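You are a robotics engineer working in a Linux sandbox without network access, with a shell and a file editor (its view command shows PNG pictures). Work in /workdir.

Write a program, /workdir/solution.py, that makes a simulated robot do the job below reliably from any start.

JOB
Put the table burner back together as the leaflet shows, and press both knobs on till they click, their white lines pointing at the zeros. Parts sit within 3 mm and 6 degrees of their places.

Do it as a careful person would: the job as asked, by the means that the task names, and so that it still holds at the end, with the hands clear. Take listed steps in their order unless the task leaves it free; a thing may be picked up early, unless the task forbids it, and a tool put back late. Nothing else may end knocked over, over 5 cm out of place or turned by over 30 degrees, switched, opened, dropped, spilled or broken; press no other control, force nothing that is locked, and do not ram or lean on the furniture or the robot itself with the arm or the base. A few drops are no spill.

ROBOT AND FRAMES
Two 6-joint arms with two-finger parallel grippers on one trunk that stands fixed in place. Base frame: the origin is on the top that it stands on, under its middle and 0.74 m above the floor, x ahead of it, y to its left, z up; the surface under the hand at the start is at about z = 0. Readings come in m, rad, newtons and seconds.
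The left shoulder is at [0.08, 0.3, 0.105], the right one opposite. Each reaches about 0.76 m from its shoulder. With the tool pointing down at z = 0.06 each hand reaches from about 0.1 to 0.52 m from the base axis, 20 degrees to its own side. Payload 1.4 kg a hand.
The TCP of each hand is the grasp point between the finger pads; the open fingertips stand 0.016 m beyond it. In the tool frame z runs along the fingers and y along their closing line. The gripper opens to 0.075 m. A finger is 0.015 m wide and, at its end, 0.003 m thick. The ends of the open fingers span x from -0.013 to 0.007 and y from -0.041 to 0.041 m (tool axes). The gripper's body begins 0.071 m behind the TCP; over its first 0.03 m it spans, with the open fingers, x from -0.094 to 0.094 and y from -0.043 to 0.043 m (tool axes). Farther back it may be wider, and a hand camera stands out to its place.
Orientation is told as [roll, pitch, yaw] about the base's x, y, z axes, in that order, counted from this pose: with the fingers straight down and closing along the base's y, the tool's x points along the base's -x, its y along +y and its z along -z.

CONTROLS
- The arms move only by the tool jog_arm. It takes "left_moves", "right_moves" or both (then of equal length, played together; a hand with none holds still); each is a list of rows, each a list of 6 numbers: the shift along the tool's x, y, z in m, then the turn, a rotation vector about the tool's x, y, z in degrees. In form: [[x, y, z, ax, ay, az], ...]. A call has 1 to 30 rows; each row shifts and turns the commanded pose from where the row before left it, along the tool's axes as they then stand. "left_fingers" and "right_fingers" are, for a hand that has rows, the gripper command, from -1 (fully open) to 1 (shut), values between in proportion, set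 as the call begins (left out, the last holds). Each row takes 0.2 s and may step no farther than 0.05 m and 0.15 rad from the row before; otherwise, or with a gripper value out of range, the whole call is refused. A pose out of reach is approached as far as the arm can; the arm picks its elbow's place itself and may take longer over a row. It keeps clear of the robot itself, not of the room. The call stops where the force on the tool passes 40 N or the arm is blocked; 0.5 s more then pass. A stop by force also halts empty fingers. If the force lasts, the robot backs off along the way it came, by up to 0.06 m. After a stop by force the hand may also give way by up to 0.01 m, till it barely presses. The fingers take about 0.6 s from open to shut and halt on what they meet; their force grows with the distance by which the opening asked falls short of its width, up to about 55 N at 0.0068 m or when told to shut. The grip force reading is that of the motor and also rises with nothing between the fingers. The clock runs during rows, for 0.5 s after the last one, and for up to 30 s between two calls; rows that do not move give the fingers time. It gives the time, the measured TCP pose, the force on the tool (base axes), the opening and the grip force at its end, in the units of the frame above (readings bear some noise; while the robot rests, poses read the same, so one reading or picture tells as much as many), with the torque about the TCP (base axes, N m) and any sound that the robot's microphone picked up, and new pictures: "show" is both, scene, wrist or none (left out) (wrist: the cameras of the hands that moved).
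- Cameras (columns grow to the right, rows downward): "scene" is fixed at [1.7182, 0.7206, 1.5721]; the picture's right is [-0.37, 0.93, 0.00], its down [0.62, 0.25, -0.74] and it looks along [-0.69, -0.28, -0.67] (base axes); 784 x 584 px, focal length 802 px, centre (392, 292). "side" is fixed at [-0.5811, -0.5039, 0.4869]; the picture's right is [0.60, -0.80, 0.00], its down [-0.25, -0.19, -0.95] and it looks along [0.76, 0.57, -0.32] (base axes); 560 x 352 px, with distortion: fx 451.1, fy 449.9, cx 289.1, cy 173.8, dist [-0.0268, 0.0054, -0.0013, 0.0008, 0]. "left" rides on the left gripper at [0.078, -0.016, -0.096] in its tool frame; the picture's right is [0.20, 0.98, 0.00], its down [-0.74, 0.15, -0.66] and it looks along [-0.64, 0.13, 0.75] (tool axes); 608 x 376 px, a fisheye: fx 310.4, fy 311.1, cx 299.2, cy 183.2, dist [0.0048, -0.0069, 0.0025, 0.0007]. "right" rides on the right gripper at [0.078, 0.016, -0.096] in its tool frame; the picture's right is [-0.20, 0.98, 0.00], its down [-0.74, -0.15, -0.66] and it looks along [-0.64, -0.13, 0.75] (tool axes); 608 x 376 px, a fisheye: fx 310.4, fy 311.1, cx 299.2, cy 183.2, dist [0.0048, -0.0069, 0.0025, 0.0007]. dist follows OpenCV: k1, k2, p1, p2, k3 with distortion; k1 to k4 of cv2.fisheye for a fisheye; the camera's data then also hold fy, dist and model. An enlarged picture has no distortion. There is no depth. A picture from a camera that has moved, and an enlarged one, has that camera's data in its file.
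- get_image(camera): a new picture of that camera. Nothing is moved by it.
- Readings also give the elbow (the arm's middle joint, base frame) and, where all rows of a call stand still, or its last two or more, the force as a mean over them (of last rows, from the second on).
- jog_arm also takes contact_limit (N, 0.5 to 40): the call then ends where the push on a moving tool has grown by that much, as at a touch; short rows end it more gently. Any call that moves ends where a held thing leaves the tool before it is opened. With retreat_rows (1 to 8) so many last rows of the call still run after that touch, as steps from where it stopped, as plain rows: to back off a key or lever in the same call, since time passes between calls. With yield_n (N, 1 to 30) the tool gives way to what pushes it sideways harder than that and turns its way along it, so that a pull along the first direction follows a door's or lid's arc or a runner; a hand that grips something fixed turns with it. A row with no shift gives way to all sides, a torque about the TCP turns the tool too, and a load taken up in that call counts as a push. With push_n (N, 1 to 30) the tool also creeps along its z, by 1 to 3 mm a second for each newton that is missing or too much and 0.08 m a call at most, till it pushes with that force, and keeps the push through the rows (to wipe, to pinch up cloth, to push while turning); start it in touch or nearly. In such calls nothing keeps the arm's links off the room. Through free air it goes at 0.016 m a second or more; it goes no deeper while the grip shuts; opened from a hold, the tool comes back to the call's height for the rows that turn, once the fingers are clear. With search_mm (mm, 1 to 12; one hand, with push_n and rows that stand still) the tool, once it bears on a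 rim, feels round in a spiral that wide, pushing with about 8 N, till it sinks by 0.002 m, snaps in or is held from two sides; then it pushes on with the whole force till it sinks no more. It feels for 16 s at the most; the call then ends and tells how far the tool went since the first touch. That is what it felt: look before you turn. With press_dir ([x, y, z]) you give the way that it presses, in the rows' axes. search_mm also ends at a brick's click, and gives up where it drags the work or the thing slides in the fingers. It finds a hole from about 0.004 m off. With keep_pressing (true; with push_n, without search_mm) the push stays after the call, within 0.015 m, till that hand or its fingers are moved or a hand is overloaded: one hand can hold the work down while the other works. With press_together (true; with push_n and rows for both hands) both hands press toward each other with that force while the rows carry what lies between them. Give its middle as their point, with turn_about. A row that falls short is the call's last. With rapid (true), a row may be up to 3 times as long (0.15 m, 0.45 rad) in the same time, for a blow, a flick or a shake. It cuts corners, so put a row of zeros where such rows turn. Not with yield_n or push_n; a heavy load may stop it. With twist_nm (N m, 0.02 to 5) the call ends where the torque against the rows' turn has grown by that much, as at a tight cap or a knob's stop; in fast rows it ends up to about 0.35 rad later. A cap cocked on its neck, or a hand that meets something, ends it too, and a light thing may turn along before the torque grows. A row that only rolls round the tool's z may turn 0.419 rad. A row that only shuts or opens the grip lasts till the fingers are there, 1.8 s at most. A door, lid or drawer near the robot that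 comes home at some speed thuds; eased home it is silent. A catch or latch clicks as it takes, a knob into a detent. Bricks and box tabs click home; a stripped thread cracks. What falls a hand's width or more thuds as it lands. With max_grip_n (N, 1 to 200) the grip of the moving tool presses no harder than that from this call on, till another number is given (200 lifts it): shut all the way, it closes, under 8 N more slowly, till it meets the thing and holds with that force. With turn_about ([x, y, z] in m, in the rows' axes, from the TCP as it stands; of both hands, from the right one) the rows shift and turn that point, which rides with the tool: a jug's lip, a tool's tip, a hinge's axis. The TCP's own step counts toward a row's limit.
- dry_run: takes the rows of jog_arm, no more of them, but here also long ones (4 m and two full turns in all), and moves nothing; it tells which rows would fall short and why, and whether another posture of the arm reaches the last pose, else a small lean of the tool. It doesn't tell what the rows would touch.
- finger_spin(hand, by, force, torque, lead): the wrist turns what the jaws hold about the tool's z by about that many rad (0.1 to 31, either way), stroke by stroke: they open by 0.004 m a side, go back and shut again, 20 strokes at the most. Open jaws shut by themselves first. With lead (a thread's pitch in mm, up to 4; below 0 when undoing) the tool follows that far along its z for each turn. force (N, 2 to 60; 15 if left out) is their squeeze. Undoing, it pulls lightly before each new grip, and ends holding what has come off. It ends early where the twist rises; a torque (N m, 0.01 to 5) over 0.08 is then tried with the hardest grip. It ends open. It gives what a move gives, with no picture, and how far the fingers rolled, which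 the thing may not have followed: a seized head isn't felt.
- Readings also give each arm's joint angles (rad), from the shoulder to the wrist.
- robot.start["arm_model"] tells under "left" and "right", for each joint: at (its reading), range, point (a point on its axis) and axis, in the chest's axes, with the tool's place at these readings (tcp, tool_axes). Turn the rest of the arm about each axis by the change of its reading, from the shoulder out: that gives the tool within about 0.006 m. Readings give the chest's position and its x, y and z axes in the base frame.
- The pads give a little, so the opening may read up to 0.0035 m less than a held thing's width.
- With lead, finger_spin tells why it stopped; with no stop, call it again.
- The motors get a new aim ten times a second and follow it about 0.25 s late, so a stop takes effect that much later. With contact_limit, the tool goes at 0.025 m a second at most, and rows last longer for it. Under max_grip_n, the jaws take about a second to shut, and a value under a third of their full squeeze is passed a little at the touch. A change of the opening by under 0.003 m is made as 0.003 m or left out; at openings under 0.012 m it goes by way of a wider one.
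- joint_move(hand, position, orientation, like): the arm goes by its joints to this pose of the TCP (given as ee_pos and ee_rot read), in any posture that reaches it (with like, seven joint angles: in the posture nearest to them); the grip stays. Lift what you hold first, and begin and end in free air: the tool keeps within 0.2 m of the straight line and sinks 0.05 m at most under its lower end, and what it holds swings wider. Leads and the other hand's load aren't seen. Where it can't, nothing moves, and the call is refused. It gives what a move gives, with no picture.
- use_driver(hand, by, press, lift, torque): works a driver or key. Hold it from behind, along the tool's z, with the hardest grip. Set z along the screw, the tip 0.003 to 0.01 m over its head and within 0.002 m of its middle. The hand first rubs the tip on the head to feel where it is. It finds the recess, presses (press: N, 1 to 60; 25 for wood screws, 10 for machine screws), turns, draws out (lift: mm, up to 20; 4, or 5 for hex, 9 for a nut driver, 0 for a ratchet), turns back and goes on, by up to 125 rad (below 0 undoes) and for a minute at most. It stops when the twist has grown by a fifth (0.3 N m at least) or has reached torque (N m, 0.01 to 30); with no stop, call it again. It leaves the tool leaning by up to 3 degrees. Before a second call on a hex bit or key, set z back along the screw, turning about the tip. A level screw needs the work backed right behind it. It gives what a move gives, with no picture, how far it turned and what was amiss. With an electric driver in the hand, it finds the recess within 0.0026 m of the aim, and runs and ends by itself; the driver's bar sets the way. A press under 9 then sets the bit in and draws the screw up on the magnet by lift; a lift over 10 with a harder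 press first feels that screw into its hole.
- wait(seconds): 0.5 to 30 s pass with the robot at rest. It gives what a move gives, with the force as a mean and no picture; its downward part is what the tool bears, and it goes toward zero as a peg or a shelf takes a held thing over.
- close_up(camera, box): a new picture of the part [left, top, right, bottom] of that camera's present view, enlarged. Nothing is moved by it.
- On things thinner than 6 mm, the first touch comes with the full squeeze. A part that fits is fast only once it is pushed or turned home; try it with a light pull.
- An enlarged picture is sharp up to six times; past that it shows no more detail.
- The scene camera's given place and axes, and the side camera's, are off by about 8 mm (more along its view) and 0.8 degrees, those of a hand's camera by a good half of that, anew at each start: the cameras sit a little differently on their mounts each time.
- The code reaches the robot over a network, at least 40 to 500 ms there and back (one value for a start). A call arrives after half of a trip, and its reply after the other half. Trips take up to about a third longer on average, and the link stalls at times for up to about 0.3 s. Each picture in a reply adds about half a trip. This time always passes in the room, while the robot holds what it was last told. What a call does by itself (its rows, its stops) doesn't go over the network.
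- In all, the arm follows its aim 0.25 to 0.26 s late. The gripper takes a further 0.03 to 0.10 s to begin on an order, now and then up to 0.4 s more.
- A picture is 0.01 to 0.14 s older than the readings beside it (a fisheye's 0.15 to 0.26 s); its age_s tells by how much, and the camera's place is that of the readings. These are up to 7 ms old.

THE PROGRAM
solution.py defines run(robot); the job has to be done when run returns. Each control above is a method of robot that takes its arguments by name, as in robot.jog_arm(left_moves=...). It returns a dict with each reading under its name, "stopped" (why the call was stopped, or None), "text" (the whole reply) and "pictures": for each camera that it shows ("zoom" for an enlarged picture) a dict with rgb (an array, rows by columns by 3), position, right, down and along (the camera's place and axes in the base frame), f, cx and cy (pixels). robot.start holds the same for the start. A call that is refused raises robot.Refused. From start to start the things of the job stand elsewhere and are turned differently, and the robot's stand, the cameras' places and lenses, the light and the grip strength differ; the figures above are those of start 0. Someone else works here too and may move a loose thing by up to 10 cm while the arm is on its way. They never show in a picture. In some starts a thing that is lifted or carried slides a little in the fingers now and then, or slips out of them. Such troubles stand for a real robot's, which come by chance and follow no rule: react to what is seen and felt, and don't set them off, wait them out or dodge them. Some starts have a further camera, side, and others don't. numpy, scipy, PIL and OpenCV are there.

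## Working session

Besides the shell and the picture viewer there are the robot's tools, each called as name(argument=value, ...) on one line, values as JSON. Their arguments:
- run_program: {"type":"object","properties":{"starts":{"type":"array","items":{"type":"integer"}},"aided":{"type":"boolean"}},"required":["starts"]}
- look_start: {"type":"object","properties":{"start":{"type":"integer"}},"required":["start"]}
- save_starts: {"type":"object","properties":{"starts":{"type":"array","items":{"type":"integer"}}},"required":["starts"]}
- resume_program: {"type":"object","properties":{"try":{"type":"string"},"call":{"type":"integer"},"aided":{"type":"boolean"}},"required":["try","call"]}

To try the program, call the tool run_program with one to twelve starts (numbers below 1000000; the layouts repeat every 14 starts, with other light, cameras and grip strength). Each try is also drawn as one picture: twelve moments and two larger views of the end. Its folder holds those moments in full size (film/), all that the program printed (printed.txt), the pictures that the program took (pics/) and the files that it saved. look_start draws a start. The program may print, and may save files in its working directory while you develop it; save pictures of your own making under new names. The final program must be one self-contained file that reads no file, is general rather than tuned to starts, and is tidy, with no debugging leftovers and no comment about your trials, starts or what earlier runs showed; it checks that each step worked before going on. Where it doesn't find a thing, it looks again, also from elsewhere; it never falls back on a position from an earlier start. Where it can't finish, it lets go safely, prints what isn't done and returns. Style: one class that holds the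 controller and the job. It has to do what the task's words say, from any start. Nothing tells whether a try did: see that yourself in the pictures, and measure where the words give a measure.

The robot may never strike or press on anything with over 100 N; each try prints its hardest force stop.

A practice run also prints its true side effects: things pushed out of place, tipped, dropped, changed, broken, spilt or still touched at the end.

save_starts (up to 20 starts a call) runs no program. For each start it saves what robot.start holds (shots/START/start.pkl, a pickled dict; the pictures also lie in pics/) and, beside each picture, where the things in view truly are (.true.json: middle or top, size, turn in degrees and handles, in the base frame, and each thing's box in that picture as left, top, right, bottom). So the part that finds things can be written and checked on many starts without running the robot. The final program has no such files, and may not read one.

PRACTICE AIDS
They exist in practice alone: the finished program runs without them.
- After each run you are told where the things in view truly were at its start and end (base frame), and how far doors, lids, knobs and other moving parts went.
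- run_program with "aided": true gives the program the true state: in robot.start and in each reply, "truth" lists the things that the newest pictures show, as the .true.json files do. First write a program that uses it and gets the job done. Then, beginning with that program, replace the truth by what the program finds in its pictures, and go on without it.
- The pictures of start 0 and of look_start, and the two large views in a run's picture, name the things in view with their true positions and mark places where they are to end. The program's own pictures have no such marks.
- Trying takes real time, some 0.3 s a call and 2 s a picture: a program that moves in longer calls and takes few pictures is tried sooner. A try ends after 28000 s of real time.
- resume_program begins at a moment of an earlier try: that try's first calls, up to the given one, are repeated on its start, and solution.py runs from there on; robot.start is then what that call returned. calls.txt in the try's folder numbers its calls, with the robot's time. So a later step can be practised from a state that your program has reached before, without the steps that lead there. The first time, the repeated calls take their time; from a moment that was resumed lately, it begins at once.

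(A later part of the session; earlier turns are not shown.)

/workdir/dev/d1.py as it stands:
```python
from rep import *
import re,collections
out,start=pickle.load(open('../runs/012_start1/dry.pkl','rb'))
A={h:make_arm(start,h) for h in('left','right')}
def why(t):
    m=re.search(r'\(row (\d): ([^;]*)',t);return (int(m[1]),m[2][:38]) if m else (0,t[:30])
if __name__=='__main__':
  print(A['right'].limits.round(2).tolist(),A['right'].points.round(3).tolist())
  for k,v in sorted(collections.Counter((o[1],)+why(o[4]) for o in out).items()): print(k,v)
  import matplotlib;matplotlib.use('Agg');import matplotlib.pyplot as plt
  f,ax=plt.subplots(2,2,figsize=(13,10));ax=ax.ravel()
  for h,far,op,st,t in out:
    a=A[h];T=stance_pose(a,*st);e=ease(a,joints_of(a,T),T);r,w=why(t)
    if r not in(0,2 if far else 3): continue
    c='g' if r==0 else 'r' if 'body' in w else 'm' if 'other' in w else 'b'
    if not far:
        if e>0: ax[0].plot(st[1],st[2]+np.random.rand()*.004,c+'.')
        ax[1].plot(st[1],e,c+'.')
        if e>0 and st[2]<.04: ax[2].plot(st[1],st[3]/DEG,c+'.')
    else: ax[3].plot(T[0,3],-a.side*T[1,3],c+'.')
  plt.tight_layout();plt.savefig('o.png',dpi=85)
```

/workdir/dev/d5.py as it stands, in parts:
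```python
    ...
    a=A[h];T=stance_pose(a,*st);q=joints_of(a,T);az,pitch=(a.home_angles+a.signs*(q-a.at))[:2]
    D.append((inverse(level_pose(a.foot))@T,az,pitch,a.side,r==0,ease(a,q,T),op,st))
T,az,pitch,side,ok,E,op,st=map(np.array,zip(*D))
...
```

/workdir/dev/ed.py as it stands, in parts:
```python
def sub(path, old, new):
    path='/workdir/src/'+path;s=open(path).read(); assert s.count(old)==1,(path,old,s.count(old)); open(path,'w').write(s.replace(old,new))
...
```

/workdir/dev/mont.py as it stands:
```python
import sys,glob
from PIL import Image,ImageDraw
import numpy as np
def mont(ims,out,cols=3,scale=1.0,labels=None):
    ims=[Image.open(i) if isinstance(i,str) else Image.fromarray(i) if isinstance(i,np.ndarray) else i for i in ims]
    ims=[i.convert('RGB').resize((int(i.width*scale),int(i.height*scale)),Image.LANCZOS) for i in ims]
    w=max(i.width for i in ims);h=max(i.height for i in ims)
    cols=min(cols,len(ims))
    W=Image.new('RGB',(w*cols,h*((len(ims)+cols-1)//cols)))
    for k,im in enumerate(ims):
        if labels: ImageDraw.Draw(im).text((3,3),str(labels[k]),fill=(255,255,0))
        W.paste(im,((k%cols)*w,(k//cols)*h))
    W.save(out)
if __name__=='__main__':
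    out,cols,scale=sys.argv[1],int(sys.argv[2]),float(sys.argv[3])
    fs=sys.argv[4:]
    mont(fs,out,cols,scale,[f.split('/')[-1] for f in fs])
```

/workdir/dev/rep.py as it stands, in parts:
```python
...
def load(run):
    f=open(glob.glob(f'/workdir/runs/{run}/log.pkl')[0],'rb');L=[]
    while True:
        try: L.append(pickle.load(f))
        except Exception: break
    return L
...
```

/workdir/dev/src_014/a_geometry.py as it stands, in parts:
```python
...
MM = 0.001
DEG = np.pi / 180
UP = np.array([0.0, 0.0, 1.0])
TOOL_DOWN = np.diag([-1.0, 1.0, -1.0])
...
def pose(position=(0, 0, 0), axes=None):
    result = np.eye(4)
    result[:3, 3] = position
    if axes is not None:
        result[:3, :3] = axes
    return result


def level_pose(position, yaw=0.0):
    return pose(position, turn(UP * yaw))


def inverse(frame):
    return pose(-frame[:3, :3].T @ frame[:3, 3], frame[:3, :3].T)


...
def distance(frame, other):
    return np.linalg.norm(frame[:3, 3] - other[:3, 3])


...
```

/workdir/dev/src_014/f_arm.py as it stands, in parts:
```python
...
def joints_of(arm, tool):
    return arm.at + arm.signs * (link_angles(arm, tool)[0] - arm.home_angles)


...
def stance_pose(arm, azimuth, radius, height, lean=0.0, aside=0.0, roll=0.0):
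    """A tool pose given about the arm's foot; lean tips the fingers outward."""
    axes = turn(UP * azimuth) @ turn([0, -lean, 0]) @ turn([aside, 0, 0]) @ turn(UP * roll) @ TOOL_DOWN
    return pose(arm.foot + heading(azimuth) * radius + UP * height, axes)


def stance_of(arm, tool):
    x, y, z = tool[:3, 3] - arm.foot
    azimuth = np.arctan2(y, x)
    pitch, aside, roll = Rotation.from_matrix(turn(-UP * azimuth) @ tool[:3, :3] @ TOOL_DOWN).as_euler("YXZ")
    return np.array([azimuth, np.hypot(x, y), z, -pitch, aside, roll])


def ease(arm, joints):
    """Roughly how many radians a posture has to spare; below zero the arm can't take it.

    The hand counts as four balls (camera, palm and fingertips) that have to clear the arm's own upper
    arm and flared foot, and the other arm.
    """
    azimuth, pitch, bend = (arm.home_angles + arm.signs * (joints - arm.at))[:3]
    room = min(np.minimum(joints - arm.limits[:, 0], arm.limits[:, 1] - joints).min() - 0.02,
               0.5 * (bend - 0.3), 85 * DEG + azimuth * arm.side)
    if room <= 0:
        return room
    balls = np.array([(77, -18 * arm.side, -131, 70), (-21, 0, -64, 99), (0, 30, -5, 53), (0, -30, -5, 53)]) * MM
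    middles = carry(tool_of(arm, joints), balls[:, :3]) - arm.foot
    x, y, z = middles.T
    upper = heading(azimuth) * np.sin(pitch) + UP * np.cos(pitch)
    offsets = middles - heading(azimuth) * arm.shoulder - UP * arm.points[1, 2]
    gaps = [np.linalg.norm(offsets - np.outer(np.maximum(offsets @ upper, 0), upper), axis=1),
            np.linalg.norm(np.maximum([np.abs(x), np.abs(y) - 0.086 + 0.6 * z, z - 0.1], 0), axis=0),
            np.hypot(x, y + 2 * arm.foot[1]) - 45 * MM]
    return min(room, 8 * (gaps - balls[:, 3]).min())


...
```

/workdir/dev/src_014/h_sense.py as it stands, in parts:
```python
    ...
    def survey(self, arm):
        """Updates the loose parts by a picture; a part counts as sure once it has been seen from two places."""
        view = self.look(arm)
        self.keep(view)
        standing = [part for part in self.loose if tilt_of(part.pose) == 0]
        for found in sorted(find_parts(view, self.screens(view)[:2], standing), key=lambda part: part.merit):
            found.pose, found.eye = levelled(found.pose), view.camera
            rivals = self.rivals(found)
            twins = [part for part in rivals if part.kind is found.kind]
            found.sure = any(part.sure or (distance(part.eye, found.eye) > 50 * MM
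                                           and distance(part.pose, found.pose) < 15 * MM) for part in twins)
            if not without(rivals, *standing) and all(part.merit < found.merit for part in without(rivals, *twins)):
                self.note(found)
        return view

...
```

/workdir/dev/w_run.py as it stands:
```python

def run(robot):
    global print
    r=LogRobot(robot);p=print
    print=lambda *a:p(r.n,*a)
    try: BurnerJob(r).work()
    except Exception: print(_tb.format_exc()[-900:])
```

```bash
cd /workdir && sed -i 's/tilt_of(part.pose) == 0\]/tilt_of(part.pose) < 1 * DEG]/' src/h_sense.py && ./build.sh dev/w_log.py dev/w_run.py && cd dev && export OMP_NUM_THREADS=1 OPENBLAS_NUM_THREADS=1 && sed -i 's/ease(a,q,T)/ease(a,q)/' d5.py && cat >> d5.py <<'EOF'
print('current: false ok');
for i in np.flatnonzero((E>0)&~ok): print(side[i],(st[i]/[DEG,MM,MM,DEG,DEG,DEG]).round(),op[i],round(E[i]/8/MM,1))
print(len(ok),ok.sum())
EOF
timeout 500 python d5.py; grep -h "robot's body" tr/01[134]_*.txt | cut -c1-200
```

```text
79.3 [  76.   18. -131.   70.  -16.    1.  -65.   96.   -1.   29.   -6.   53.  -52.   41.  -53.   58.] false ok [ 0.  1.  1.  1.  2.  2.  3.  4.  5.  5.  7. 11. 14.] false no [-6. -4. -3. -3. -2. -2. -2. -1. -1. -1. -0. -0.]
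58.8 [  77.   18. -133.   70.   -9.    0.   47.   37.    0.   27.   -7.   54.  -22.   12.  -62.   90.] false ok [0. 0. 0. 1. 1. 1. 1. 2. 2. 2. 4. 5.] false no [-4. -3. -2. -2. -2. -1. -1. -1. -0. -0. -0.]
72.2 [  76.   18. -131.   70.   -6.  -23.  -72.   75.   -3.   26.  -11.   58.  -43.   11.  -63.   89.] false ok [ 0.  0.  1.  1.  2.  2.  3.  3.  4.  6.  7. 14.] false no [-5. -4. -4. -3. -3. -2. -2. -1. -1. -1. -0. -0.]
70.1 [  76.   18. -131.   70.   -1.   36.  -77.   64.    0.   28.   -6.   53.  -49.   23.  -53.   75.] false ok [ 1.  1.  1.  1.  1.  1.  2.  2.  4.  4.  4.  5. 14.] false no [-4. -4. -4. -4. -3. -2. -2. -1. -1. -1. -0. -0. -0.]
current: false ok
-1.0 [ 59. 108.  58. -27.  17.  22.] 0.027 13.3
-1.0 [ 63. 133.  27.  -3. -18. -82.] 0.049 2.9
-1.0 [  14.  113.   27.  -17.   -2. -120.] 0.049 5.0
-1.0 [  0. 125.  27.   7.   7. -85.] 0.073 6.3
-1.0 [ 45. 129.  78.   3.  -3. 112.] 0.073 7.6
-1.0 [-24.  90.  27. -26. -23. -72.] 0.073 6.3
-1.0 [  7. 124.  27.   2.  -1. -75.] 0.073 10.8
-1.0 [  3.  94.  27. -15.  -6.  80.] 0.049 0.3
-1.0 [ 45. 107.  82. -10. -10. -73.] 0.073 8.3
-1.0 [ 11. 145.  66.   2.   5.  -1.] 0.027 1.1
1.0 [ 58. 149.  68.   6.  11.  -8.] 0.027 1.7
1.0 [-58. 104.  27. -40.  -1.  73.] 0.027 1.1
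1.0 [ 54. 137.  27.  -9.  17. -13.] 0.027 0.4
1.0 [  30.  100.   47.  -27.   20. -124.] 0.049 1.4
1.0 [ 43. 136.  21.   5. -16.  97.] 0.049 2.4
1.0 [-26. 110.  27.  -4.   7. -62.] 0.073 9.4
1.0 [ 23.  83.  27. -35.  -4. -94.] 0.073 2.0
1.0 [ 60. 119.  27. -41. -10.  83.] 0.073 3.5
1.0 [  29.  126.   27.   -7.   13. -123.] 0.073 9.8
715 560
372     jog 3  [136.1 -247.5 96.0] F [-0.1, -0.6, -0.5] op 0.0486 0.0  ["right hand out of reach, approached as far as the arm can: row 2 (row 2: the arm would meet the robot's body; short by 0.01 m a
375     jog 3  [135.4 -247.8 97.9] F [0.4, 0.0, -0.1] op 0.0486 0.0  ["right hand out of reach, approached as far as the arm can: row 2 (row 2: the arm would meet the robot's body; short by 0.01 m and
377     jog 3  [135.3 -247.9 97.8] F [-0.6, 0.4, 0.2] op 0.0486 0.0  ["right hand out of reach, approached as far as the arm can: row 2 (row 2: the arm would meet the robot's body; short by 0.01 m and
379     jog 3  [139.3 -250.3 96.3] F [-0.6, 1.4, 0.5] op 0.0486 0.0  ["right hand out of reach, approached as far as the arm can: row 2 (row 2: the arm would meet the robot's body; short by 0.009 m an
382     jog 3  [139.6 -250.8 96.0] F [0.6, 0.1, 0.0] op 0.0486 0.1  ["right hand out of reach, approached as far as the arm can: row 2 (row 2: the arm would meet the robot's body; short by 0.01 m and 
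385     jog 3  [138.6 -250.9 97.5] F [0.9, -0.2, -0.7] op 0.0486 0.1  ["right hand out of reach, approached as far as the arm can: row 2 (row 2: the arm would meet the robot's body; short by 0.01 m an
386     jog 28  [137.0 -246.1 95.0] F [0.0, 2.0, 0.9] op 0.0486 0.1  ["right hand out of reach, approached as far as the arm can: row 28 (row 28: the arm would meet the robot's body; short by 0.004 m 
389     jog 3  [136.8 -246.1 97.0] F [0.8, -0.6, -0.4] op 0.0486 0.1  ["right hand out of reach, approached as far as the arm can: row 2 (row 2: the arm would meet the robot's body; short by 0.01 m an
391     jog 3  [136.8 -246.1 97.0] F [-0.3, 0.6, 0.8] op 0.0486 0.0  ["right hand out of reach, approached as far as the arm can: row 1 (row 1: the arm would meet the robot's body; short by 0.003 m an
393     jog 3  [138.9 -250.7 97.0] F [1.0, 0.8, 2.5] op 0.0486 0.0  ["right hand out of reach, approached as far as the arm can: row 2 (row 2: the arm would meet the robot's body; short by 0.01 m and 
395     jog 3  [138.8 -250.8 96.9] F [0.8, 0.3, 1.7] op 0.0486 0.0  ["right hand out of reach, approached as far as the arm can: row 2 (row 2: the arm would meet the robot's body; short by 0.011 m and
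397     jog 3  [138.8 -250.8 96.9] F [0.7, 1.3, 1.4] op 0.0486 0.0  ["right hand out of reach, approached as far as the arm can: row 2 (row 2: the arm would meet the robot's body; short by 0.01 m and 
398     jog 28  [138.9 -247.2 95.7] F [-0.1, 2.3, 0.4] op 0.0486 0.2  ["right hand out of reach, approached as far as the arm can: row 28 (row 28: the arm would meet the robot's body; short by 0.004 m
401     jog 3  [136.6 -246.6 97.0] F [-0.1, 1.0, 0.1] op 0.0486 0.1  ["right hand out of reach, approached as far as the arm can: row 2 (row 2: the arm would meet the robot's body; short by 0.011 m an
403     jog 3  [136.6 -246.6 97.0] F [0.2, 0.2, 1.6] op 0.0486 0.1  ["right hand out of reach, approached as far as the arm can: row 2 (row 2: the arm would meet the robot's body; short by 0.011 m and
404     jog 28  [143.3 -255.2 98.0] F [0.0, 0.9, -0.3] op 0.0486 0.0  ["right hand out of reach, approached as far as the arm can: row 28 (row 28: the arm would meet the robot's body; short by 0.003 m
406     jog 3  [142.9 -254.8 96.7] F [0.1, -0.6, 1.1] op 0.0486 0.0  ["right hand out of reach, approached as far as the arm can: row 2 (row 2: the arm would meet the robot's body; short by 0.01 m and
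408     jog 3  [142.8 -254.8 96.8] F [1.7, -0.5, 1.1] op 0.0486 0.1  ["right hand out of reach, approached as far as the arm can: row 2 (row 2: the arm would meet the robot's body; short by 0.01 m and
410     jog 3  [138.5 -250.4 95.9] F [1.5, 2.0, 1.8] op 0.0486 0.1  ["right hand out of reach, approached as far as the arm can: row 2 (row 2: the arm would meet the robot's body; short by 0.01 m and 
413     jog 3  [138.5 -250.4 96.9] F [0.4, -0.1, -1.3] op 0.0486 0.0  ["right hand out of reach, approached as far as the arm can: row 2 (row 2: the arm would meet the robot's body; short by 0.01 m an
415     jog 3  [138.4 -250.4 97.0] F [1.1, -0.6, -0.8] op 0.0486 0.1  ["right hand out of reach, approached as far as the arm can: row 2 (row 2: the arm would meet the robot's body; short by 0.01 m an
417     jog 3  [135.9 -246.7 98.7] F [0.0, 1.3, -1.0] op 0.0486 0.1  ["right hand out of reach, approached as far as the arm can: row 2 (row 2: the arm would meet the robot's body; short by 0.011 m an
418     jog 2  [135.9 -246.7 98.7] F [0.1, 0.3, 1.0] op 0.0486 0.0  ["right hand out of reach, approached as far as the arm can: row 1 (row 1: the arm would meet the robot's body; short by 0.003 m and
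420     jog 3  [136.0 -246.3 98.2] F [-0.9, -0.1, 1.5] op 0.0486 0.1  ["right hand out of reach, approached as far as the arm can: row 2 (row 2: the arm would meet the robot's body; short by 0.009 m a
421     jog 7  [135.9 -246.4 98.1] F [0.2, 0.8, 0.3] op 0.0486 0.0  ["right hand out of reach, approached as far as the arm can: row 1 (row 1: the arm would meet the robot's body; short by 0.005 m and
422     jog 7  [135.9 -246.4 98.1] F [0.9, 0.1, -0.5] op 0.0486 0.1  ["right hand out of reach, approached as far as the arm can: row 1 (row 1: the arm would meet the robot's body; short by 0.005 m an
423     jog 7  [135.9 -246.4 98.1] F [-1.1, 0.6, -0.3] op 0.0486 0.0  ["right hand out of reach, approached as far as the arm can: row 1 (row 1: the arm would meet the robot's body; short by 0.005 m a
424     jog 29  [144.1 -254.7 95.3] F [-0.5, 1.1, 0.4] op 0.0486 0.1  ["right hand out of reach, approached as far as the arm can: row 29 (row 29: the arm would meet the robot's body; short by 0.005 m
427     jog 3  [143.0 -254.5 96.8] F [-0.6, 1.6, 0.0] op 0.0486 0.1  ["right hand out of reach, approached as far as the arm can: row 2 (row 2: the arm would meet the robot's body; short by 0.01 m and
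429     jog 3  [142.8 -254.5 97.0] F [0.3, 0.2, 0.2] op 0.0486 0.1  ["right hand out of reach, approached as far as the arm can: row 2 (row 2: the arm would meet the robot's body; short by 0.01 m and 
430     jog 8  [142.7 -254.6 96.9] F [-0.4, 0.7, 0.1] op 0.0486 0.1  ["right hand out of reach, approached as far as the arm can: row 1 (row 1: the arm would meet the robot's body; short by 0.005 m an
431     jog 8  [142.7 -254.6 96.9] F [0.7, 0.8, -0.3] op 0.0486 0.0  ["right hand out of reach, approached as far as the arm can: row 1 (row 1: the arm would meet the robot's body; short by 0.005 m an
432     jog 8  [137.7 -249.8 97.7] F [1.8, -0.9, -0.4] op 0.0486 0.0  ["right hand out of reach, approached as far as the arm can: row 7 (row 7: the arm would meet the robot's body; short by 0.003 m a
434     jog 3  [136.8 -246.0 97.7] F [-0.1, 0.7, 0.4] op 0.0486 0.1  ["right hand out of reach, approached as far as the arm can: row 2 (row 2: the arm would meet the robot's body; short by 0.011 m an
436     jog 3  [136.9 -246.4 97.1] F [-0.4, 0.3, 0.6] op 0.0486 0.1  ["right hand out of reach, approached as far as the arm can: row 2 (row 2: the arm would meet the robot's body; short by 0.011 m an
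438     jog 3  [136.8 -246.5 97.0] F [0.6, 0.6, 1.6] op 0.0486 0.0  ["right hand out of reach, approached as far as the arm can: row 2 (row 2: the arm would meet the robot's body; short by 0.011 m and
439     jog 7  [136.8 -246.5 97.0] F [0.3, 0.4, 0.5] op 0.0486 0.1  ["right hand out of reach, approached as far as the arm can: row 1 (row 1: the arm would meet the robot's body; short by 0.004 m and
440     jog 7  [136.8 -246.5 97.0] F [1.1, 0.4, 0.6] op 0.0486 0.0  ["right hand out of reach, approached as far as the arm can: row 1 (row 1: the arm would meet the robot's body; short by 0.004 m and
441     jog 7  [136.8 -246.5 97.0] F [0.4, 0.3, 0.0] op 0.0486 0.1  ["right hand out of reach, approached as far as the arm can: row 1 (row 1: the arm would meet the robot's body; short by 0.005 m and
443     jog 3  [142.1 -254.6 96.8] F [-0.2, -1.0, 0.7] op 0.0486 0.0  ["right hand out of reach, approached as far as the arm can: row 2 (row 2: the arm would meet the robot's body; short by 0.01 m an
445     jog 3  [142.0 -254.6 96.7] F [-0.4, 0.4, 0.4] op 0.0486 0.1  ["right hand out of reach, approached as far as the arm can: row 2 (row 2: the arm would meet the robot's body; short by 0.01 m and
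447     jog 3  [142.0 -254.7 96.7] F [0.3, 0.8, -0.3] op 0.0486 0.0  ["right hand out of reach, approached as far as the arm can: row 2 (row 2: the arm would meet the robot's body; short by 0.009 m an
459     jog 10  [141.2 -249.6 98.3] F [-0.6, -0.8, -1.8] op 0.0486 0.1  ["right hand out of reach, approached as far as the arm can: row 10 (row 10: the arm would meet the robot's body; short by 0.005
460     jog 2  [141.2 -249.6 98.3] F [-0.5, -1.6, -0.4] op 0.0486 0.1  ["right hand out of reach, approached as far as the arm can: row 1 (row 1: the arm would meet the robot's body; short by 0.003 m 
461     jog 2  [141.2 -249.6 98.4] F [0.6, -1.1, 0.0] op 0.0486 0.3  ["right hand out of reach, approached as far as the arm can: row 1 (row 1: the arm would meet the robot's body; short by 0.004 m an
334     jog 4  [152.3 -243.9 69.1] F [0.4, 1.0, 1.3] op 0.0486 0.1  ["right hand out of reach, approached as far as the arm can: row 2 (row 2: the arm would meet the robot's body; short by 0.006 m and
336     jog 1  [152.2 -244.3 68.4] F [0.2, 0.6, 0.6] op 0.0486 0.0  ["right hand out of reach, approached as far as the arm can: row 1 (row 1: the arm would meet the robot's body; short by 0.024 m and
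337     jog 9 {'contact_limit': 9} [152.2 -244.3 68.4] F [0.3, 0.9, -0.9] op 0.0486 0.0  ["right hand out of reach, approached as far as the arm can: row 1 (row 1: the arm would meet the robot's body;
338     jog 2  [152.2 -244.3 68.4] F [1.0, -0.3, 0.3] op 0.0486 0.0  ["right hand out of reach, approached as far as the arm can: row 1 (row 1: the arm would meet the robot's body; short by 0.009 m an
375     jog 4  [149.4 -240.1 70.6] F [0.5, 0.8, 1.3] op 0.0486 0.1  ["right hand out of reach, approached as far as the arm can: row 2 (row 2: the arm would meet the robot's body; short by 0.007 m and
377     jog 1  [149.2 -240.4 70.1] F [0.1, 0.3, 0.4] op 0.0486 0.1  ["right hand out of reach, approached as far as the arm can: row 1 (row 1: the arm would meet the robot's body; short by 0.025 m and
378     jog 9 {'contact_limit': 9} [149.4 -239.8 69.5] F [-0.5, 0.0, 0.3] op 0.0486 0.1  ["right hand out of reach, approached as far as the arm can: row 1 (row 1: the arm would meet the robot's body;
379     jog 2  [149.4 -239.8 69.5] F [-0.3, -0.2, 0.3] op 0.0486 0.1  ["right hand out of reach, approached as far as the arm can: row 1 (row 1: the arm would meet the robot's body; short by 0.009 m a
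402     jog 1  [160.1 -201.9 46.4] F [0.6, -1.1, -1.7] op 0.0487 0.1  ["right hand out of reach, approached as far as the arm can: row 1 (row 1: the arm would meet the robot's body; short by 0.003 m a
403     jog 5 {'contact_limit': 9} [160.8 -202.1 44.9] F [-0.4, 0.6, 1.1] op 0.0487 0.1  ["right hand out of reach, approached as far as the arm can: row 1 (row 1: the arm would meet the robot's body;
404     jog 5 {'contact_limit': 9} [160.7 -202.1 44.8] F [1.0, 0.3, 0.1] op 0.0487 0.1  ["right hand out of reach, approached as far as the arm can: row 1 (row 1: the arm would meet the robot's body; 
405     jog 1  [160.7 -202.2 44.8] F [-0.3, -0.2, 0.5] op 0.0487 0.1  ["right hand out of reach, approached as far as the arm can: row 1 (row 1: the arm would meet the robot's body; short by 0.007 m a
411     jog 4  [161.4 -205.1 82.4] F [1.2, -0.2, -0.3] op 0.0267 0.0  ["right hand out of reach, approached as far as the arm can: row 1 (row 1: the arm would meet the robot's body; short by 0.008 m a
419     jog 2  [164.1 -202.1 54.3] F [-0.1, 0.6, 1.5] op 0.0486 0.0  ["right hand out of reach, approached as far as the arm can: row 1 (row 1: the arm would meet the robot's body; short by 0.004 m an
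421     jog 1  [164.1 -202.1 54.2] F [0.9, 1.3, 0.9] op 0.0486 0.1  ["right hand out of reach, approached as far as the arm can: row 1 (row 1: the arm would meet the robot's body; short by 0.01 m and 
422     jog 6 {'contact_limit': 9} [164.1 -202.2 54.2] F [-0.2, 0.5, 0.6] op 0.0486 0.1  ["right hand out of reach, approached as far as the arm can: row 1 (row 1: the arm would meet the robot's body;
423     jog 1  [164.1 -202.2 54.2] F [-0.5, 1.6, 0.6] op 0.0486 0.1  ["right hand out of reach, approached as far as the arm can: row 1 (row 1: the arm would meet the robot's body; short by 0.004 m an
```

```bash
cd /workdir/dev && export OMP_NUM_THREADS=1 OPENBLAS_NUM_THREADS=1 && cat > d6.py <<'EOF'
from d1 import *
from scipy.optimize import minimize
import glob
D=[]
def add(a,T,ok,op):
    q=joints_of(a,T);az,pitch=(a.home_angles+a.signs*(q-a.at))[:2]
    D.append((inverse(level_pose(a.foot))@T,az,pitch,a.side,ok,ease(a,q),op,stance_of(a,T)))
for h,far,op,st,t in out:
    r,w=why(t)
    if far or r not in(0,3): continue
    add(A[h],stance_pose(A[h],*st),r==0,op)
n0=len(D)
for run in('014_start38','013_start24'):
    L=load(run);seen=[]
    for e in L[1:]:
        rd=e[-1] if not isinstance(e,dict) else e.get('reply',e)
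        if isinstance(rd,dict) and "robot's body" in rd.get('text',''):
            T=pose(rd['right_ee_pos'],Rotation.from_euler('xyz',rd['right_ee_rot']).as_matrix()@TOOL_DOWN)
            if all(distance(T,o)>.004 for o in seen): seen.append(T);add(A['right'],T,False,rd['right_opening'])
T,az,pitch,side,ok,E,op,st=map(np.array,zip(*D))
for i in range(n0,len(D)): print((st[i]/[DEG,MM,MM,DEG,DEG,DEG]).round(),op[i],E[i]/8/MM)
H=np.c_[np.cos(az),np.sin(az),0*az];up=H*np.sin(pitch)[:,None]+UP*np.cos(pitch)[:,None];sh=H*.02+UP*.105
def dist(p):
    p=np.einsum('nij,nj->ni',T[:,:3,:3],p)+T[:,:3,3];w=p-sh
    armd=np.linalg.norm(w-up*np.maximum((w*up).sum(1),0)[:,None],axis=1)
    base=np.linalg.norm(np.maximum([np.abs(p[:,0]),np.abs(p[:,1])-.086+.6*p[:,2],p[:,2]-.1],0),axis=0)
    return np.minimum(armd,base)
def gap(x):
    x=x*MM;o=np.ones(len(T))
    return np.min([dist(np.c_[x[0]*o,-x[1]*side,x[2]*o])-x[3]]+[dist(np.c_[x[k]*o,s*(x[k+1]+(k<12)*(op-.049)/2)*o,x[k+2]*o])-x[k+3] for s in(-1,1) for k in(4,8,12)],0)/MM
x0=np.array([77,18,-133,70,-22,12,-62,90,0,27,-7,54,-80,25,-120,55.])
for k in range(4):
    r=minimize(lambda x:(lambda g:np.logaddexp(0,-(2*ok-1)*g/1.5)[:n0].sum()+(g[n0:]**2).sum()/4)(gap(x))+((x-x0)**2).sum()/3000,x0+np.random.randn(16)*10*(k>0),method='BFGS')
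    g=gap(r.x);print(round(r.fun,1),r.x.round(),'false ok',np.sort(g[(g>0)&~ok]).round(),'false no',np.sort(g[(g<0)&ok]).round(),g[n0:].round())
print(gap(x0)[n0:])
EOF
sed -n 1,25p rep.py | cut -c1-200; timeout 550 python d6.py
```

```text
from sol import *
import pickle,glob,time
from mont import mont
np.set_printoptions(linewidth=200,suppress=True,precision=2)
U=spread_of(1,1)
def load(run):
    f=open(glob.glob(f'/workdir/runs/{run}/log.pkl')[0],'rb');L=[]
    while True:
        try: L.append(pickle.load(f))
        except Exception: break
    return L
def dec(r):
    r=dict(r)
    if r.get('pictures'): r['pictures']={k:{**p,'rgb':cv2.imdecode(p['rgb'],1)} for k,p in r['pictures'].items()}
    return r
class End(BaseException): pass
class Replay:
    """Answers pictures in order; every jog between pictures is answered loosely."""
    Refused=KeyError
    def __init__(s,L): s.L=L;s.n=0;s.start=dec(L[0][2])
    def __getattr__(s,name):
        def call(**kw):
            s.n+=1
            if s.n>=len(s.L) or s.L[s.n][0]!=name: raise End(s.n,name)
            return dec(s.L[s.n][2])
[  39.  147.   86.    8.    7. -136.] 0.0267 15.21108712884582
[ 42. 148.  59.   3.   1. 124.] 0.0486 17.046148385455442
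[ 44. 147.  53.   2.   1. 123.] 0.0487 16.1212394553608
105.1 [  75.   17. -131.   71.  -46.   10.  -66.   96.    1.   30.   -9.   54.  -80.   25. -120.   55.] false ok [ 0.  0.  0.  1.  1.  1.  2.  2.  2.  2.  2.  2.  4.  5.  5.  6.  7.  7. 14.] false no [-6. -5. -4. -4. -4. -3. -3. -3. -3. -3. -3. -3. -1. -1. -1. -1. -0. -0. -0. -0.] [5. 2. 1.]
105.0 [  75.   17. -131.   71.  -46.   10.  -66.   96.   -1.   28.  -13.   58.  -80.   25. -120.   55.] false ok [ 0.  0.  1.  1.  1.  1.  1.  2.  2.  2.  2.  2.  2.  5.  6.  6.  7.  7. 14.] false no [-6. -5. -4. -4. -4. -3. -3. -3. -3. -3. -3. -2. -1. -1. -1. -0. -0. -0. -0.] [5. 2. 1.]
105.2 [  75.   17. -131.   71.  -46.   10.  -66.   96.    1.   30.   -9.   54.  -79.   29. -115.   60.] false ok [ 0.  0.  0.  1.  1.  1.  2.  2.  2.  2.  2.  2.  4.  5.  5.  6.  7.  7. 14.] false no [-6. -5. -4. -4. -4. -3. -3. -3. -3. -3. -3. -3. -1. -1. -1. -1. -0. -0. -0. -0.] [5. 2. 1.]
105.1 [  75.   17. -131.   71.  -46.   10.  -66.   96.    1.   30.   -9.   54.  -78.   24. -117.   55.] false ok [ 0.  0.  0.  1.  1.  1.  2.  2.  2.  2.  2.  2.  4.  5.  5.  6.  7.  7. 14.] false no [-6. -5. -4. -4. -4. -3. -3. -3. -3. -3. -3. -3. -1. -1. -1. -1. -0. -0. -0. -0.] [5. 2. 1.]
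[22.52 15.17 14.14]
```

```bash
cd /workdir/dev && export OMP_NUM_THREADS=1 OPENBLAS_NUM_THREADS=1 && sed -n '1,/return np.minimum(armd,base)/p' d6.py > d7.py && cat >> d7.py <<'EOF'
o=np.ones(len(T));res=[]
for x,y,z in product(range(-100,-19,10),range(0,61,10),range(-160,-19,20)):
    d=np.min([dist(np.c_[x*o,s*y*o,z*o]*MM) for s in(-1,1)],0)/MM
    r=d[n0:].max()+1;g=np.minimum(d-r,E/8/MM)
    res.append((-g[ok&(g<0)].sum()+g[~ok&(g>0)].sum(),x,y,z,round(r),(ok&(g<0)).sum(),(~ok&(g>0)).sum()))
g=E/8/MM;print('now',-g[ok&(g<0)].sum()+g[~ok&(g>0)].sum(),(ok&(g<0)).sum(),(~ok&(g>0)).sum())
for r in sorted(res)[:8]: print(r)
print([r for r in sorted(res) if r[2]==0][:3])
EOF
timeout 550 python d7.py
```

```text
[  39.  147.   86.    8.    7. -136.] 0.0267 15.21108712884582
[ 42. 148.  59.   3.   1. 124.] 0.0486 17.046148385455442
[ 44. 147.  53.   2.   1. 123.] 0.0487 16.1212394553608
now 294.60308499544726 32 22
(np.float64(238.7580342743047), -90, 40, -80, 70, np.int64(33), np.int64(19))
(np.float64(238.95032303926507), -90, 30, -80, 79, np.int64(33), np.int64(17))
(np.float64(239.21408751641448), -90, 50, -80, 61, np.int64(33), np.int64(19))
(np.float64(240.09512399093668), -90, 60, -80, 52, np.int64(33), np.int64(19))
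(np.float64(241.29550099609335), -70, 60, -60, 44, np.int64(35), np.int64(16))
(np.float64(241.64343615358223), -90, 20, -80, 88, np.int64(34), np.int64(17))
(np.float64(241.75625323447815), -100, 30, -80, 81, np.int64(33), np.int64(19))
(np.float64(242.1341522755912), -100, 40, -80, 72, np.int64(33), np.int64(19))
[(np.float64(246.5577192886274), -90, 0, -80, 107, np.int64(35), np.int64(16)), (np.float64(246.92237496402709), -100, 0, -80, 109, np.int64(34), np.int64(17)), (np.float64(252.48349425909203), -100, 0, -100, 116, np.int64(36), np.int64(17))]
```

```bash
cd /workdir/dev && cat > e1.py <<'EOF'
from ed import *
sub('f_arm.py','''    The hand counts as four balls (camera, palm and fingertips) that have to clear the arm's own upper
    arm and flared foot, and the other arm.
''','''    The hand counts as balls (camera, palm, fingertips and the ends of the fingers' rail) that have to
    clear the arm's own upper arm and flared foot, and the other arm.
''')
sub('f_arm.py','''    balls = np.array([(77, -18 * arm.side, -131, 70), (-21, 0, -64, 99), (0, 30, -5, 53), (0, -30, -5, 53)]) * MM
''','''    balls = MM * np.array([(77, -18 * arm.side, -131, 70), (-21, 0, -64, 99), (0, 30, -5, 53), (0, -30, -5, 53),
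                           (-90, 40, -80, 70), (-90, -40, -80, 70)])
''')
EOF
PYTHONPATH=. python e1.py; cd .. && ./build.sh dev/w_log.py dev/w_run.py && cd dev && export OMP_NUM_THREADS=1 OPENBLAS_NUM_THREADS=1 && (python t6.py 0 1 2 3 4 5 6 > o1.txt & python t6.py 7 8 9 10 11 12 13 > o2.txt; wait; cat o1.txt o2.txt | sed 's/drri.*pasu[LR][0-9]*:[0-9.]*w* //')
```

```text
0 knR6:1.1 knL0:1.2 rows 993 9s
1 knL0:0.9 knR14:13.6w>(108,-120,0) knL17:3.7 rows 1241 11s
2 knL0:1.3 knR22:4.7 rows 1099 9s
3 knL0:1.0 knL26:5.8 rows 1120 12s
4 knL0:1.3 knR11:4.1w rows 1147 10s
5 knR0:0.9 knL0:1.2 rows 1036 10s
6 knR6:1.7 knL11:4.7w rows 1143 10s
7 knR11:2.7 knL0:2.8w rows 1087 10s
8 knL0:1.2 knR12:1.7 rows 1123 9s
9 knR0:1.7 knL0:3.9>(204,59,0) knR6:1.7 rows 1263 13s
10 knL0:0.9 knR0:3.6 rows 1185 14s
11 knL0:0.9 knR22:8.1>(107,-132,0) knL0:1.7 rows 1246 13s
12 knL0:1.5 knR0:2.6>(191,-60,0) knL0:1.0 rows 1164 12s
13 knR17:2.9 knL6:3.1w rows 1085 10s
```

```bash
cd /workdir && cat src/b_vision.py src/d_fit.py; sed -n 1,100p src/c_shapes.py; cat dev/w_log.py dev/w_run.py; awk 'length>120{print FILENAME": "FNR}' src/*.py
```

```text
# ---------------------------------------------------------------- pictures

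def make_view(picture):
    """A picture with its lens, its camera's pose as read, and log tones for edge finding."""
    axes = np.column_stack([picture["right"], picture["down"], picture["along"]])
    rgb = np.asarray(picture["rgb"])
    return Record(
        rgb=rgb,
        tone=np.log(cv2.GaussianBlur(rgb.astype(np.float32), (0, 0), 0.7) + 20),
        read=pose(picture["position"], Rotation.from_matrix(axes).as_matrix()),
        focal=np.array([picture["f"], picture.get("fy", picture["f"])]),
        centre=np.array([picture["cx"], picture["cy"]]) - 0.5,
        fisheye=np.asarray(picture["dist"]) if picture.get("model") == "fisheye" else None)


def project(view, points):
    """Pixels of points given in the camera's frame."""
    flat, depth = points[..., :2], points[..., 2:]
    if view.fisheye is None:
        return view.centre + view.focal * flat / np.maximum(depth, 1e-4)
    radius = np.linalg.norm(flat, axis=-1, keepdims=True) + 1e-12
    angle = np.minimum(np.arctan2(radius, depth), 1.6)
    bent = angle * np.polyval(np.r_[view.fisheye[::-1], 1], angle ** 2)
    return view.centre + view.focal * flat * bent / radius


def rays(view, pixels):
    """Directions, in the camera's frame, that pixels look along."""
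    flat = (np.asarray(pixels, float) - view.centre) / view.focal
    bent = np.linalg.norm(flat, axis=-1, keepdims=True) + 1e-12
    angle = np.arctan(bent)
    if view.fisheye is not None:
        angle = bent
        for _ in range(4):
            angle = bent / np.polyval(np.r_[view.fisheye[::-1], 1], angle ** 2)
    return np.concatenate([flat / bent * np.sin(angle), np.cos(angle)], axis=-1)


def inside(view, pixels, margin=3):
    size = np.array(view.rgb.shape[1::-1])
    return np.all((pixels > margin) & (pixels < size - 1 - margin), axis=-1)


def sample(image, pixels):
    """Interpolated values of an image at an array of pixels."""
    flat = pixels.reshape(-1, 2).astype(np.float32)
    padded = np.pad(flat, ((0, -len(flat) % 256 if len(flat) else 256), (0, 0))).reshape(-1, 256, 2)
    values = cv2.remap(image, padded, None, cv2.INTER_LINEAR, borderMode=cv2.BORDER_REPLICATE)
    return values.reshape(-1, *image.shape[2:])[:len(flat)].reshape(pixels.shape[:-1] + image.shape[2:])


def edge_normals(view, points, tangents):
    """Pixels of edge points, and the unit normals of the edges in the picture."""
    pixels = project(view, points)
    along = project(view, points + 1e-4 * tangents) - pixels
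    along /= np.linalg.norm(along, axis=-1, keepdims=True) + 1e-12
    return pixels, np.stack([-along[..., 1], along[..., 0]], axis=-1)


def edge_peaks(view, pixels, normals, reach):
    """Offsets (pixels) and strengths (0 to 1) of the picture's edges along each normal."""
    steps = np.arange(-reach - 3, reach + 4)
    line = pixels[:, None] + steps[:, None] * normals[:, None]
    aside = 1.5 * normals[:, None, ::-1] * [1, -1]
    profile = sum(sample(view.tone, line + k * aside) for k in (-1, 0, 1)) / 3
    slope = np.linalg.norm(profile[:, 2:] - profile[:, :-2], axis=-1)
    before, here, after = slope[:, 1:-3], slope[:, 2:-2], slope[:, 3:-1]
    crisp = np.maximum(here - 0.7 * np.minimum(slope[:, :-4], slope[:, 4:]) - 0.015, 0)
    strength = crisp / (crisp + 0.06) * ((here >= before) & (here > after))
    fraction = 0.5 * (after - before) / np.maximum(2 * here - before - after, 1e-6)
    return steps[3:-3] + np.clip(fraction, -0.5, 0.5), strength


# ---------------------------------------------------------------- fitting shapes to pictures

def visible_edges(view, model, frame, screens=()):
    """Points and tangents (camera frame) of a shape's edges that the picture can show."""
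    eye = inverse(frame)[:3, 3]
    toward = (eye - model.points) * [1, 1, 0]
    away = np.linalg.norm(toward, axis=1, keepdims=True) + 1e-9
    radius = model.limbs[:, None]
    ratio = np.minimum(np.abs(radius) / away, 1)
    points = model.points + (np.abs(radius) * ratio * toward
                             + radius * np.sqrt(1 - ratio ** 2) * np.cross(UP, toward)) / away
    seen = ~blocked(model, points, eye)
    points, tangents = carry(frame, points[seen]), model.tangents[seen] @ frame[:3, :3].T
    seen = in_sight(view, points, screens)
    return points[seen], tangents[seen]


def in_sight(view, points, screens=()):
    """Which points (camera frame) are in the picture and hidden by neither hand nor screens."""
    pixels = project(view, points)
    seen = inside(view, pixels) & (points[:, 2] > 0.02) & (sample(view.mask, pixels) == 0)
    for solid, frame in screens:
        local = inverse(frame)
        seen[seen] = ~blocked(solid, carry(local, points[seen]), local[:3, 3])
    return seen


def pixel_slopes(view, points, normals, pivot):
    """How far each edge moves along its normal per unit of twist about the pivot frame."""
    moved = project(view, points + 1e-5 * pivot[:3, :3].T[:, None]) - project(view, points)
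    shift = (moved * normals).sum(-1).T / 1e-5
    return np.c_[shift, np.cross(carry(inverse(pivot), points), shift)]


def match_peaks(offsets, strengths, expected, width):
    """For each expected offset, the best peak nearby and its weight."""
    weights = strengths * np.exp(-0.5 * np.minimum(((offsets - expected[..., None]) / width) ** 2, 40))
    best = weights.argmax(-1)
    return offsets[np.arange(len(offsets)), best], weights.max(-1)


def fit_shape(view, model, guess, spread, pivot=None, screens=(), draws=600):
    """Pose (camera frame) near the guess at which a shape's edges lie on the picture's.

    Spread holds the guess's standard errors along and about the axes of the pivot frame. The result
    has the score (0 to 1), the number of edge points seen and the picture's information on the twist.
    """
    pivot = guess if pivot is None else pivot
    spread = np.asarray(spread, float)
    prior = np.diag(spread ** -2.0)
    local = inverse(pivot) @ guess
    twist = np.zeros(6)
    result = Record(pose=guess, score=0.0, count=0, info=np.zeros((6, 6)), twist=twist)
    for widths in ((4, 3, 2, 1.5), (2.5, 1.8, 1.3, 1), (1.2, 1, 1)):
        moved = pivot @ twist_pose(twist)
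        points, tangents = visible_edges(view, model, moved @ local, screens)
        if len(points) < 12:
            return result
        pixels, normals = edge_normals(view, points, tangents)
        slopes = pixel_slopes(view, points, normals, moved)
        doubt = np.percentile(np.linalg.norm(slopes * spread, axis=1), 80) if draws else 0
        offsets, strengths = edge_peaks(view, pixels, normals, int(min(6 + 2.5 * doubt, 70)))
        strengths *= sample(view.mask, pixels[:, None] + offsets[..., None] * normals[:, None]) == 0
        order = np.argsort(-strengths, axis=1)[:, :8 if draws else 4]
        offsets, strengths = (np.take_along_axis(a, order, 1).astype(np.float32) for a in (offsets, strengths))
        steps = np.zeros((1, 6))
        if draws:
            drawn = np.random.default_rng(0).normal(size=(draws, 6)) * spread
            thin = slice(None, None, 1 + len(points) // 120)
            merit = match_peaks(offsets[thin], strengths[thin], (drawn @ slopes[thin].T).astype(np.float32),
                                float(max(2.0, doubt / 4)))[1].sum(1)
            steps, draws = np.r_[steps, drawn[np.argsort(-merit)[:24]]], 0
        for width in np.repeat(widths, 2):
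            found, weights = match_peaks(offsets, strengths, steps @ slopes.T, width)
            weighted = slopes.T * weights[:, None] / (1 + width ** 2)
            info = weighted @ slopes
            steps = np.linalg.solve(info + prior, weighted @ found[..., None] - prior @ twist[:, None])[..., 0]
        weights = match_peaks(offsets, strengths, steps @ slopes.T, widths[-1])[1]
        best = np.argmax(weights.sum(1) - 0.5 * (((twist + steps) / spread) ** 2).sum(1))
        twist = pose_twist(twist_pose(twist) @ twist_pose(steps[best]))
    return Record(pose=pivot @ twist_pose(twist) @ local, score=weights[best].mean(), count=len(points),
                  info=info[best], twist=twist)


# ---------------------------------------------------------------- shapes
# Given in mm about the middle of each thing's underside. An edge is a row of point, tangent and,
# for the outline of an upright cylinder, its signed radius. Solids hide edges and block paths.

def circle(radius, z, x=0, y=0):
    angle = np.linspace(0, 2 * np.pi, int(14 + 1.5 * radius), endpoint=False)
    cos, sin, zero = np.cos(angle), np.sin(angle), 0 * angle
    return Record(edges=np.c_[x + radius * cos, y + radius * sin, z + zero, -sin, cos, zero, zero])


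def line(start, end, step=3.0, limb=0):
    span = np.subtract(end, start)
    length = np.linalg.norm(span)
    count = max(2, int(length / step))
    points = start + span * (np.arange(count)[:, None] + 0.5) / count
    return Record(edges=np.c_[points, np.tile(np.r_[span / length, limb], (count, 1))])


def join(*pieces):
    widths = {"edges": 7, "tubes": 6, "boxes": 6}
    return Record(**{key: np.vstack([getattr(piece, key, np.zeros((0, width))) for piece in pieces])
                     for key, width in widths.items()})


def cylinder(radius, low, high, x=0, y=0, bore=-9):
    limbs = [line((x, y, low), (x, y, high), limb=sign * radius) for sign in (-1, 1)]
    return join(circle(radius, low, x, y), circle(radius, high, x, y), *limbs,
                Record(tubes=[[x, y, bore, radius, low, high]]))


def box(low, high, step=4.0):
    corners = np.array([low, high], float)
    sides = []
    for pick in np.ndindex(2, 2, 2):
        for axis in np.flatnonzero(np.array(pick) == 0):
            start = corners[pick, (0, 1, 2)]
            sides.append(line(start, np.where(np.arange(3) == axis, high, start), step))
    return join(*sides, Record(boxes=[np.r_[corners.min(0), corners.max(0)]]))


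def shape(*pieces):
    whole = join(*pieces)
    return Record(points=whole.edges[:, :3] * MM, tangents=whole.edges[:, 3:6],
                  limbs=whole.edges[:, 6] * MM, tubes=whole.tubes * MM, boxes=whole.boxes * MM,
                  extent=np.abs(whole.edges[:, :3]).max(0) * MM)


SIGNS = (-1, 1)
SOCKETS = {"large": (-78, 28), "small": (78, 28)}
SPINDLES = {"large": (-78, -80), "small": (78, -80)}
LEG_HOLES = [(x + 60 * a, y + 60 * b) for x, y in SOCKETS.values() for a in SIGNS for b in SIGNS]
BURNER_TOP = 50 * MM
TRAY_FLOOR = 4 * MM
TRAY_HALF = np.array([132.5, 162.5]) * MM


def burner_shape():
    pieces = [Record(boxes=[[-160, -105, 0, 160, 105, 50]])]
    pieces += [line((-160, 104.8 * s, 50), (160, 104.8 * s, 50), 5) for s in SIGNS]
    pieces += [line((159.8 * s, -105, 50), (159.8 * s, 105, 50), 5) for s in SIGNS]
    pieces += [circle(4.8, 50, *hole) for hole in LEG_HOLES]
    for size, bore in (("large", 16), ("small", 12.5)):
        socket, spindle = SOCKETS[size], SPINDLES[size]
        pieces += [cylinder(30, 50, 54.7, *socket, bore=bore), circle(bore, 54.7, *socket),
                   cylinder(9, 50, 53, *spindle), cylinder(3, 53, 64, *spindle)]
    return shape(*pieces)


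def tray_shape():
    x, y = TRAY_HALF / MM
    return shape(*[box((-x, (y - 6) * s, 0), (x, y * s, 14)) for s in SIGNS],
                 *[box(((x - 6) * s, -y, 0), (x * s, y, 14)) for s in SIGNS])


def ring_shape():
    walls = [[0, 0, 50.3, 53.3, 9, 12.2], [0, 0, 49.3, 51.8, 2.2, 9], [0, 0, 31.1, 50.3, 0, 2.2]]
    return shape(circle(53.3, 12.2), circle(50.3, 12.2), circle(48.3, 2.2), circle(31.1, 2.2), Record(tubes=walls))


def body_shape(radius, stem):
    return shape(cylinder(radius, 22, 36, bore=radius - 5), cylinder(stem, 2, 22),
                 circle(radius - 4, 36), circle(radius - 5, 35), Record(tubes=[[0, 0, -9, radius, 22, 30]]))


def crown_shape(radius):
    return shape(cylinder(radius, 5, 16, bore=radius - 9), circle(radius - 8, 16), circle(radius - 9, 15),
                 Record(tubes=[[0, 0, -9, radius - 8, 0, 10]]))


def cap_shape(radius):
    return shape(cylinder(radius, 6.2, 12.2), Record(tubes=[[0, 0, -9, radius - 10, 0, 7]]))


def support_shape():
    pieces = [cylinder(3.8, 3.5, 35.7, 60 * a, 60 * b) for a in SIGNS for b in SIGNS]
    pieces += [Record(tubes=[[60 * a, 60 * b, -9, 2.5, 0, 4]]) for a in SIGNS for b in SIGNS]
    for s in SIGNS:
        pieces += [box((-63.8, 60 * s - 3.8, 35.7), (63.8, 60 * s + 3.8, 44.1), 5),


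import pickle as _pickle, sys as _sys, time as _time, traceback as _tb
class LogRobot:
    def __init__(s, robot):
        s._r=robot; s.start=robot.start; s.Refused=robot.Refused; s.f=open('log.pkl','wb'); s.n=0
        s._put('start',{},robot.start)
    def _put(s,name,kw,r):
        r=dict(r)
        if r.get('pictures'):
            r['pictures']={k:{**p,'rgb':cv2.imencode('.png',np.asarray(p['rgb']),[cv2.IMWRITE_PNG_COMPRESSION,1])[1]} for k,p in r['pictures'].items()}
        _pickle.dump((name,kw,r),s.f); s.f.flush()
    def __getattr__(s,name):
        def call(**kw):
            r=getattr(s._r,name)(**kw); s.n+=1; s._put(name,kw,r); return r
        return call

def run(robot):
    global print
    r=LogRobot(robot);p=print
    print=lambda *a:p(r.n,*a)
    try: BurnerJob(r).work()
    except Exception: print(_tb.format_exc()[-900:])
```

```bash
cd /workdir && cat runs/01[0134]_start*/printed.txt | grep -i setback | sed 's/^[0-9]* //' | sort | uniq -c | sort -rn | head -40; grep -l "isn't where" runs/01[0134]_start*/printed.txt; cat dev/tru.py
```

```text
     16 Setback: no hand can take a knob to its place.
     15 Setback: the right hand was held up on its way.
     11 Setback: the knob isn't where it was seen before.
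     11 Setback: the fingers met something over the large flame crown.
      9 Setback: the fingers met something over the drip ring.
      5 Setback: the knob needs another grip.
      4 Setback: the fingers met something over the knob.
      4 Setback: the drip ring slipped out of the left hand.
      3 Setback: the pan support slipped out of the right hand.
      3 Setback: the left hand was held up on its way.
      3 Setback: the drip ring isn't where it was seen before.
      2 Setback: the small flame crown slipped out of the left hand.
      2 Setback: the left hand has no clear way.
      2 Setback: the large flame crown isn't where it was seen before.
      2 Setback: the large burner body slipped out of the left hand.
      2 Setback: the knob can't be made out in the hand.
      1 Setback: the small burner cap isn't where it was seen before.
      1 Setback: the small burner cap didn't go home.
      1 Setback: the small burner body isn't where it was seen before.
      1 Setback: the pan support slipped out of the left hand.
      1 Setback: the knob didn't go home.
      1 Setback: the drip ring can't be made out in the hand.
      1 Setback: a pan support wasn't found.
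runs/010_start0/printed.txt
runs/010_start1/printed.txt
runs/010_start13/printed.txt
runs/010_start3/printed.txt
runs/010_start6/printed.txt
runs/011_start10/printed.txt
runs/013_start14/printed.txt
"""truth changes of a thing. usage: tru.py RUN name lo hi"""
from rep import *
import sys
L=load(sys.argv[1]);seen=[]
for i in range(int(sys.argv[3]),min(int(sys.argv[4]),len(L))):
    now=[(t['centre'],t['yaw'],t['tilt'],t['foot_top_z']) for t in L[i][2].get('truth',[]) or [] if sys.argv[2] in t['name']]
    for s in now:
        if s not in seen: print(i,*s)
    if now: seen=(seen+now)[-4:]
```

```bash
cd /workdir/dev && cat > mv.py <<'EOF'
"""things that moved while lying on the ground with no hand near"""
from rep import *
import sys,os
for d in sorted(glob.glob('/workdir/runs/01[0134]_start*')):
    run=os.path.basename(d);L=load(run);last={};touch={};out=[];tools=[]
    for i,(n,kw,r) in enumerate(L):
        if 'left_ee_pos' in r: tools.append((i,np.array([r['left_ee_pos'],r['right_ee_pos']])))
        for t in r.get('truth') or []:
            c=np.array(t['centre']);seen=last.setdefault(t['name'],[])
            if i==0 or any(np.linalg.norm(c-o)<.01 for o in seen):
                if i==0: seen.append(c)
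                continue
            if t['foot_top_z'][0]<.02 and seen:
                near=min(np.linalg.norm(p-c,axis=1).min() for j,p in tools)
                dist=min(np.linalg.norm(c-o) for o in seen)
                if near>.07 and dist<.11: out.append(f"{i} {t['name']} {dist:.3f} tilt {t['tilt']}")
            seen.append(c)
    print(run,out[:3],flush=True)
EOF
timeout 560 python mv.py | cut -c1-200
```

```text
Traceback (most recent call last):
  File "/workdir/dev/mv.py", line 13, in <module>
    if t['foot_top_z'][0]<.02 and seen:
       ~^^^^^^^^^^^^^^
KeyError: 'foot_top_z'
```

```bash
cd /workdir/dev && sed -i "s/if t\['foot_top_z'\]\[0\]<.02/if t.get('foot_top_z',[1])[0]<.02/" mv.py && timeout 560 python mv.py | cut -c1-200
```

```text
010_start0 []
010_start1 []
010_start13 ['273 small burner cap 0.065 tilt 0']
010_start3 []
010_start5 []
010_start6 ['66 drip ring 0.053 tilt 0']
010_start7 []
010_start9 []
011_start1 []
011_start10 ['199 large flame crown 0.099 tilt 0']
011_start11 []
011_start12 []
011_start3 []
011_start4 []
011_start7 []
011_start8 []
013_start14 ['112 drip ring 0.053 tilt 0']
013_start15 []
013_start16 []
013_start19 []
013_start20 []
013_start23 []
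013_start24 []
013_start25 []
013_start27 []
014_start23 []
014_start29 []
014_start31 []
014_start34 ['407 pan support 0.019 tilt 0']
014_start35 []
014_start37 []
014_start38 []
014_start39 []
014_start40 []
014_start9 []
```

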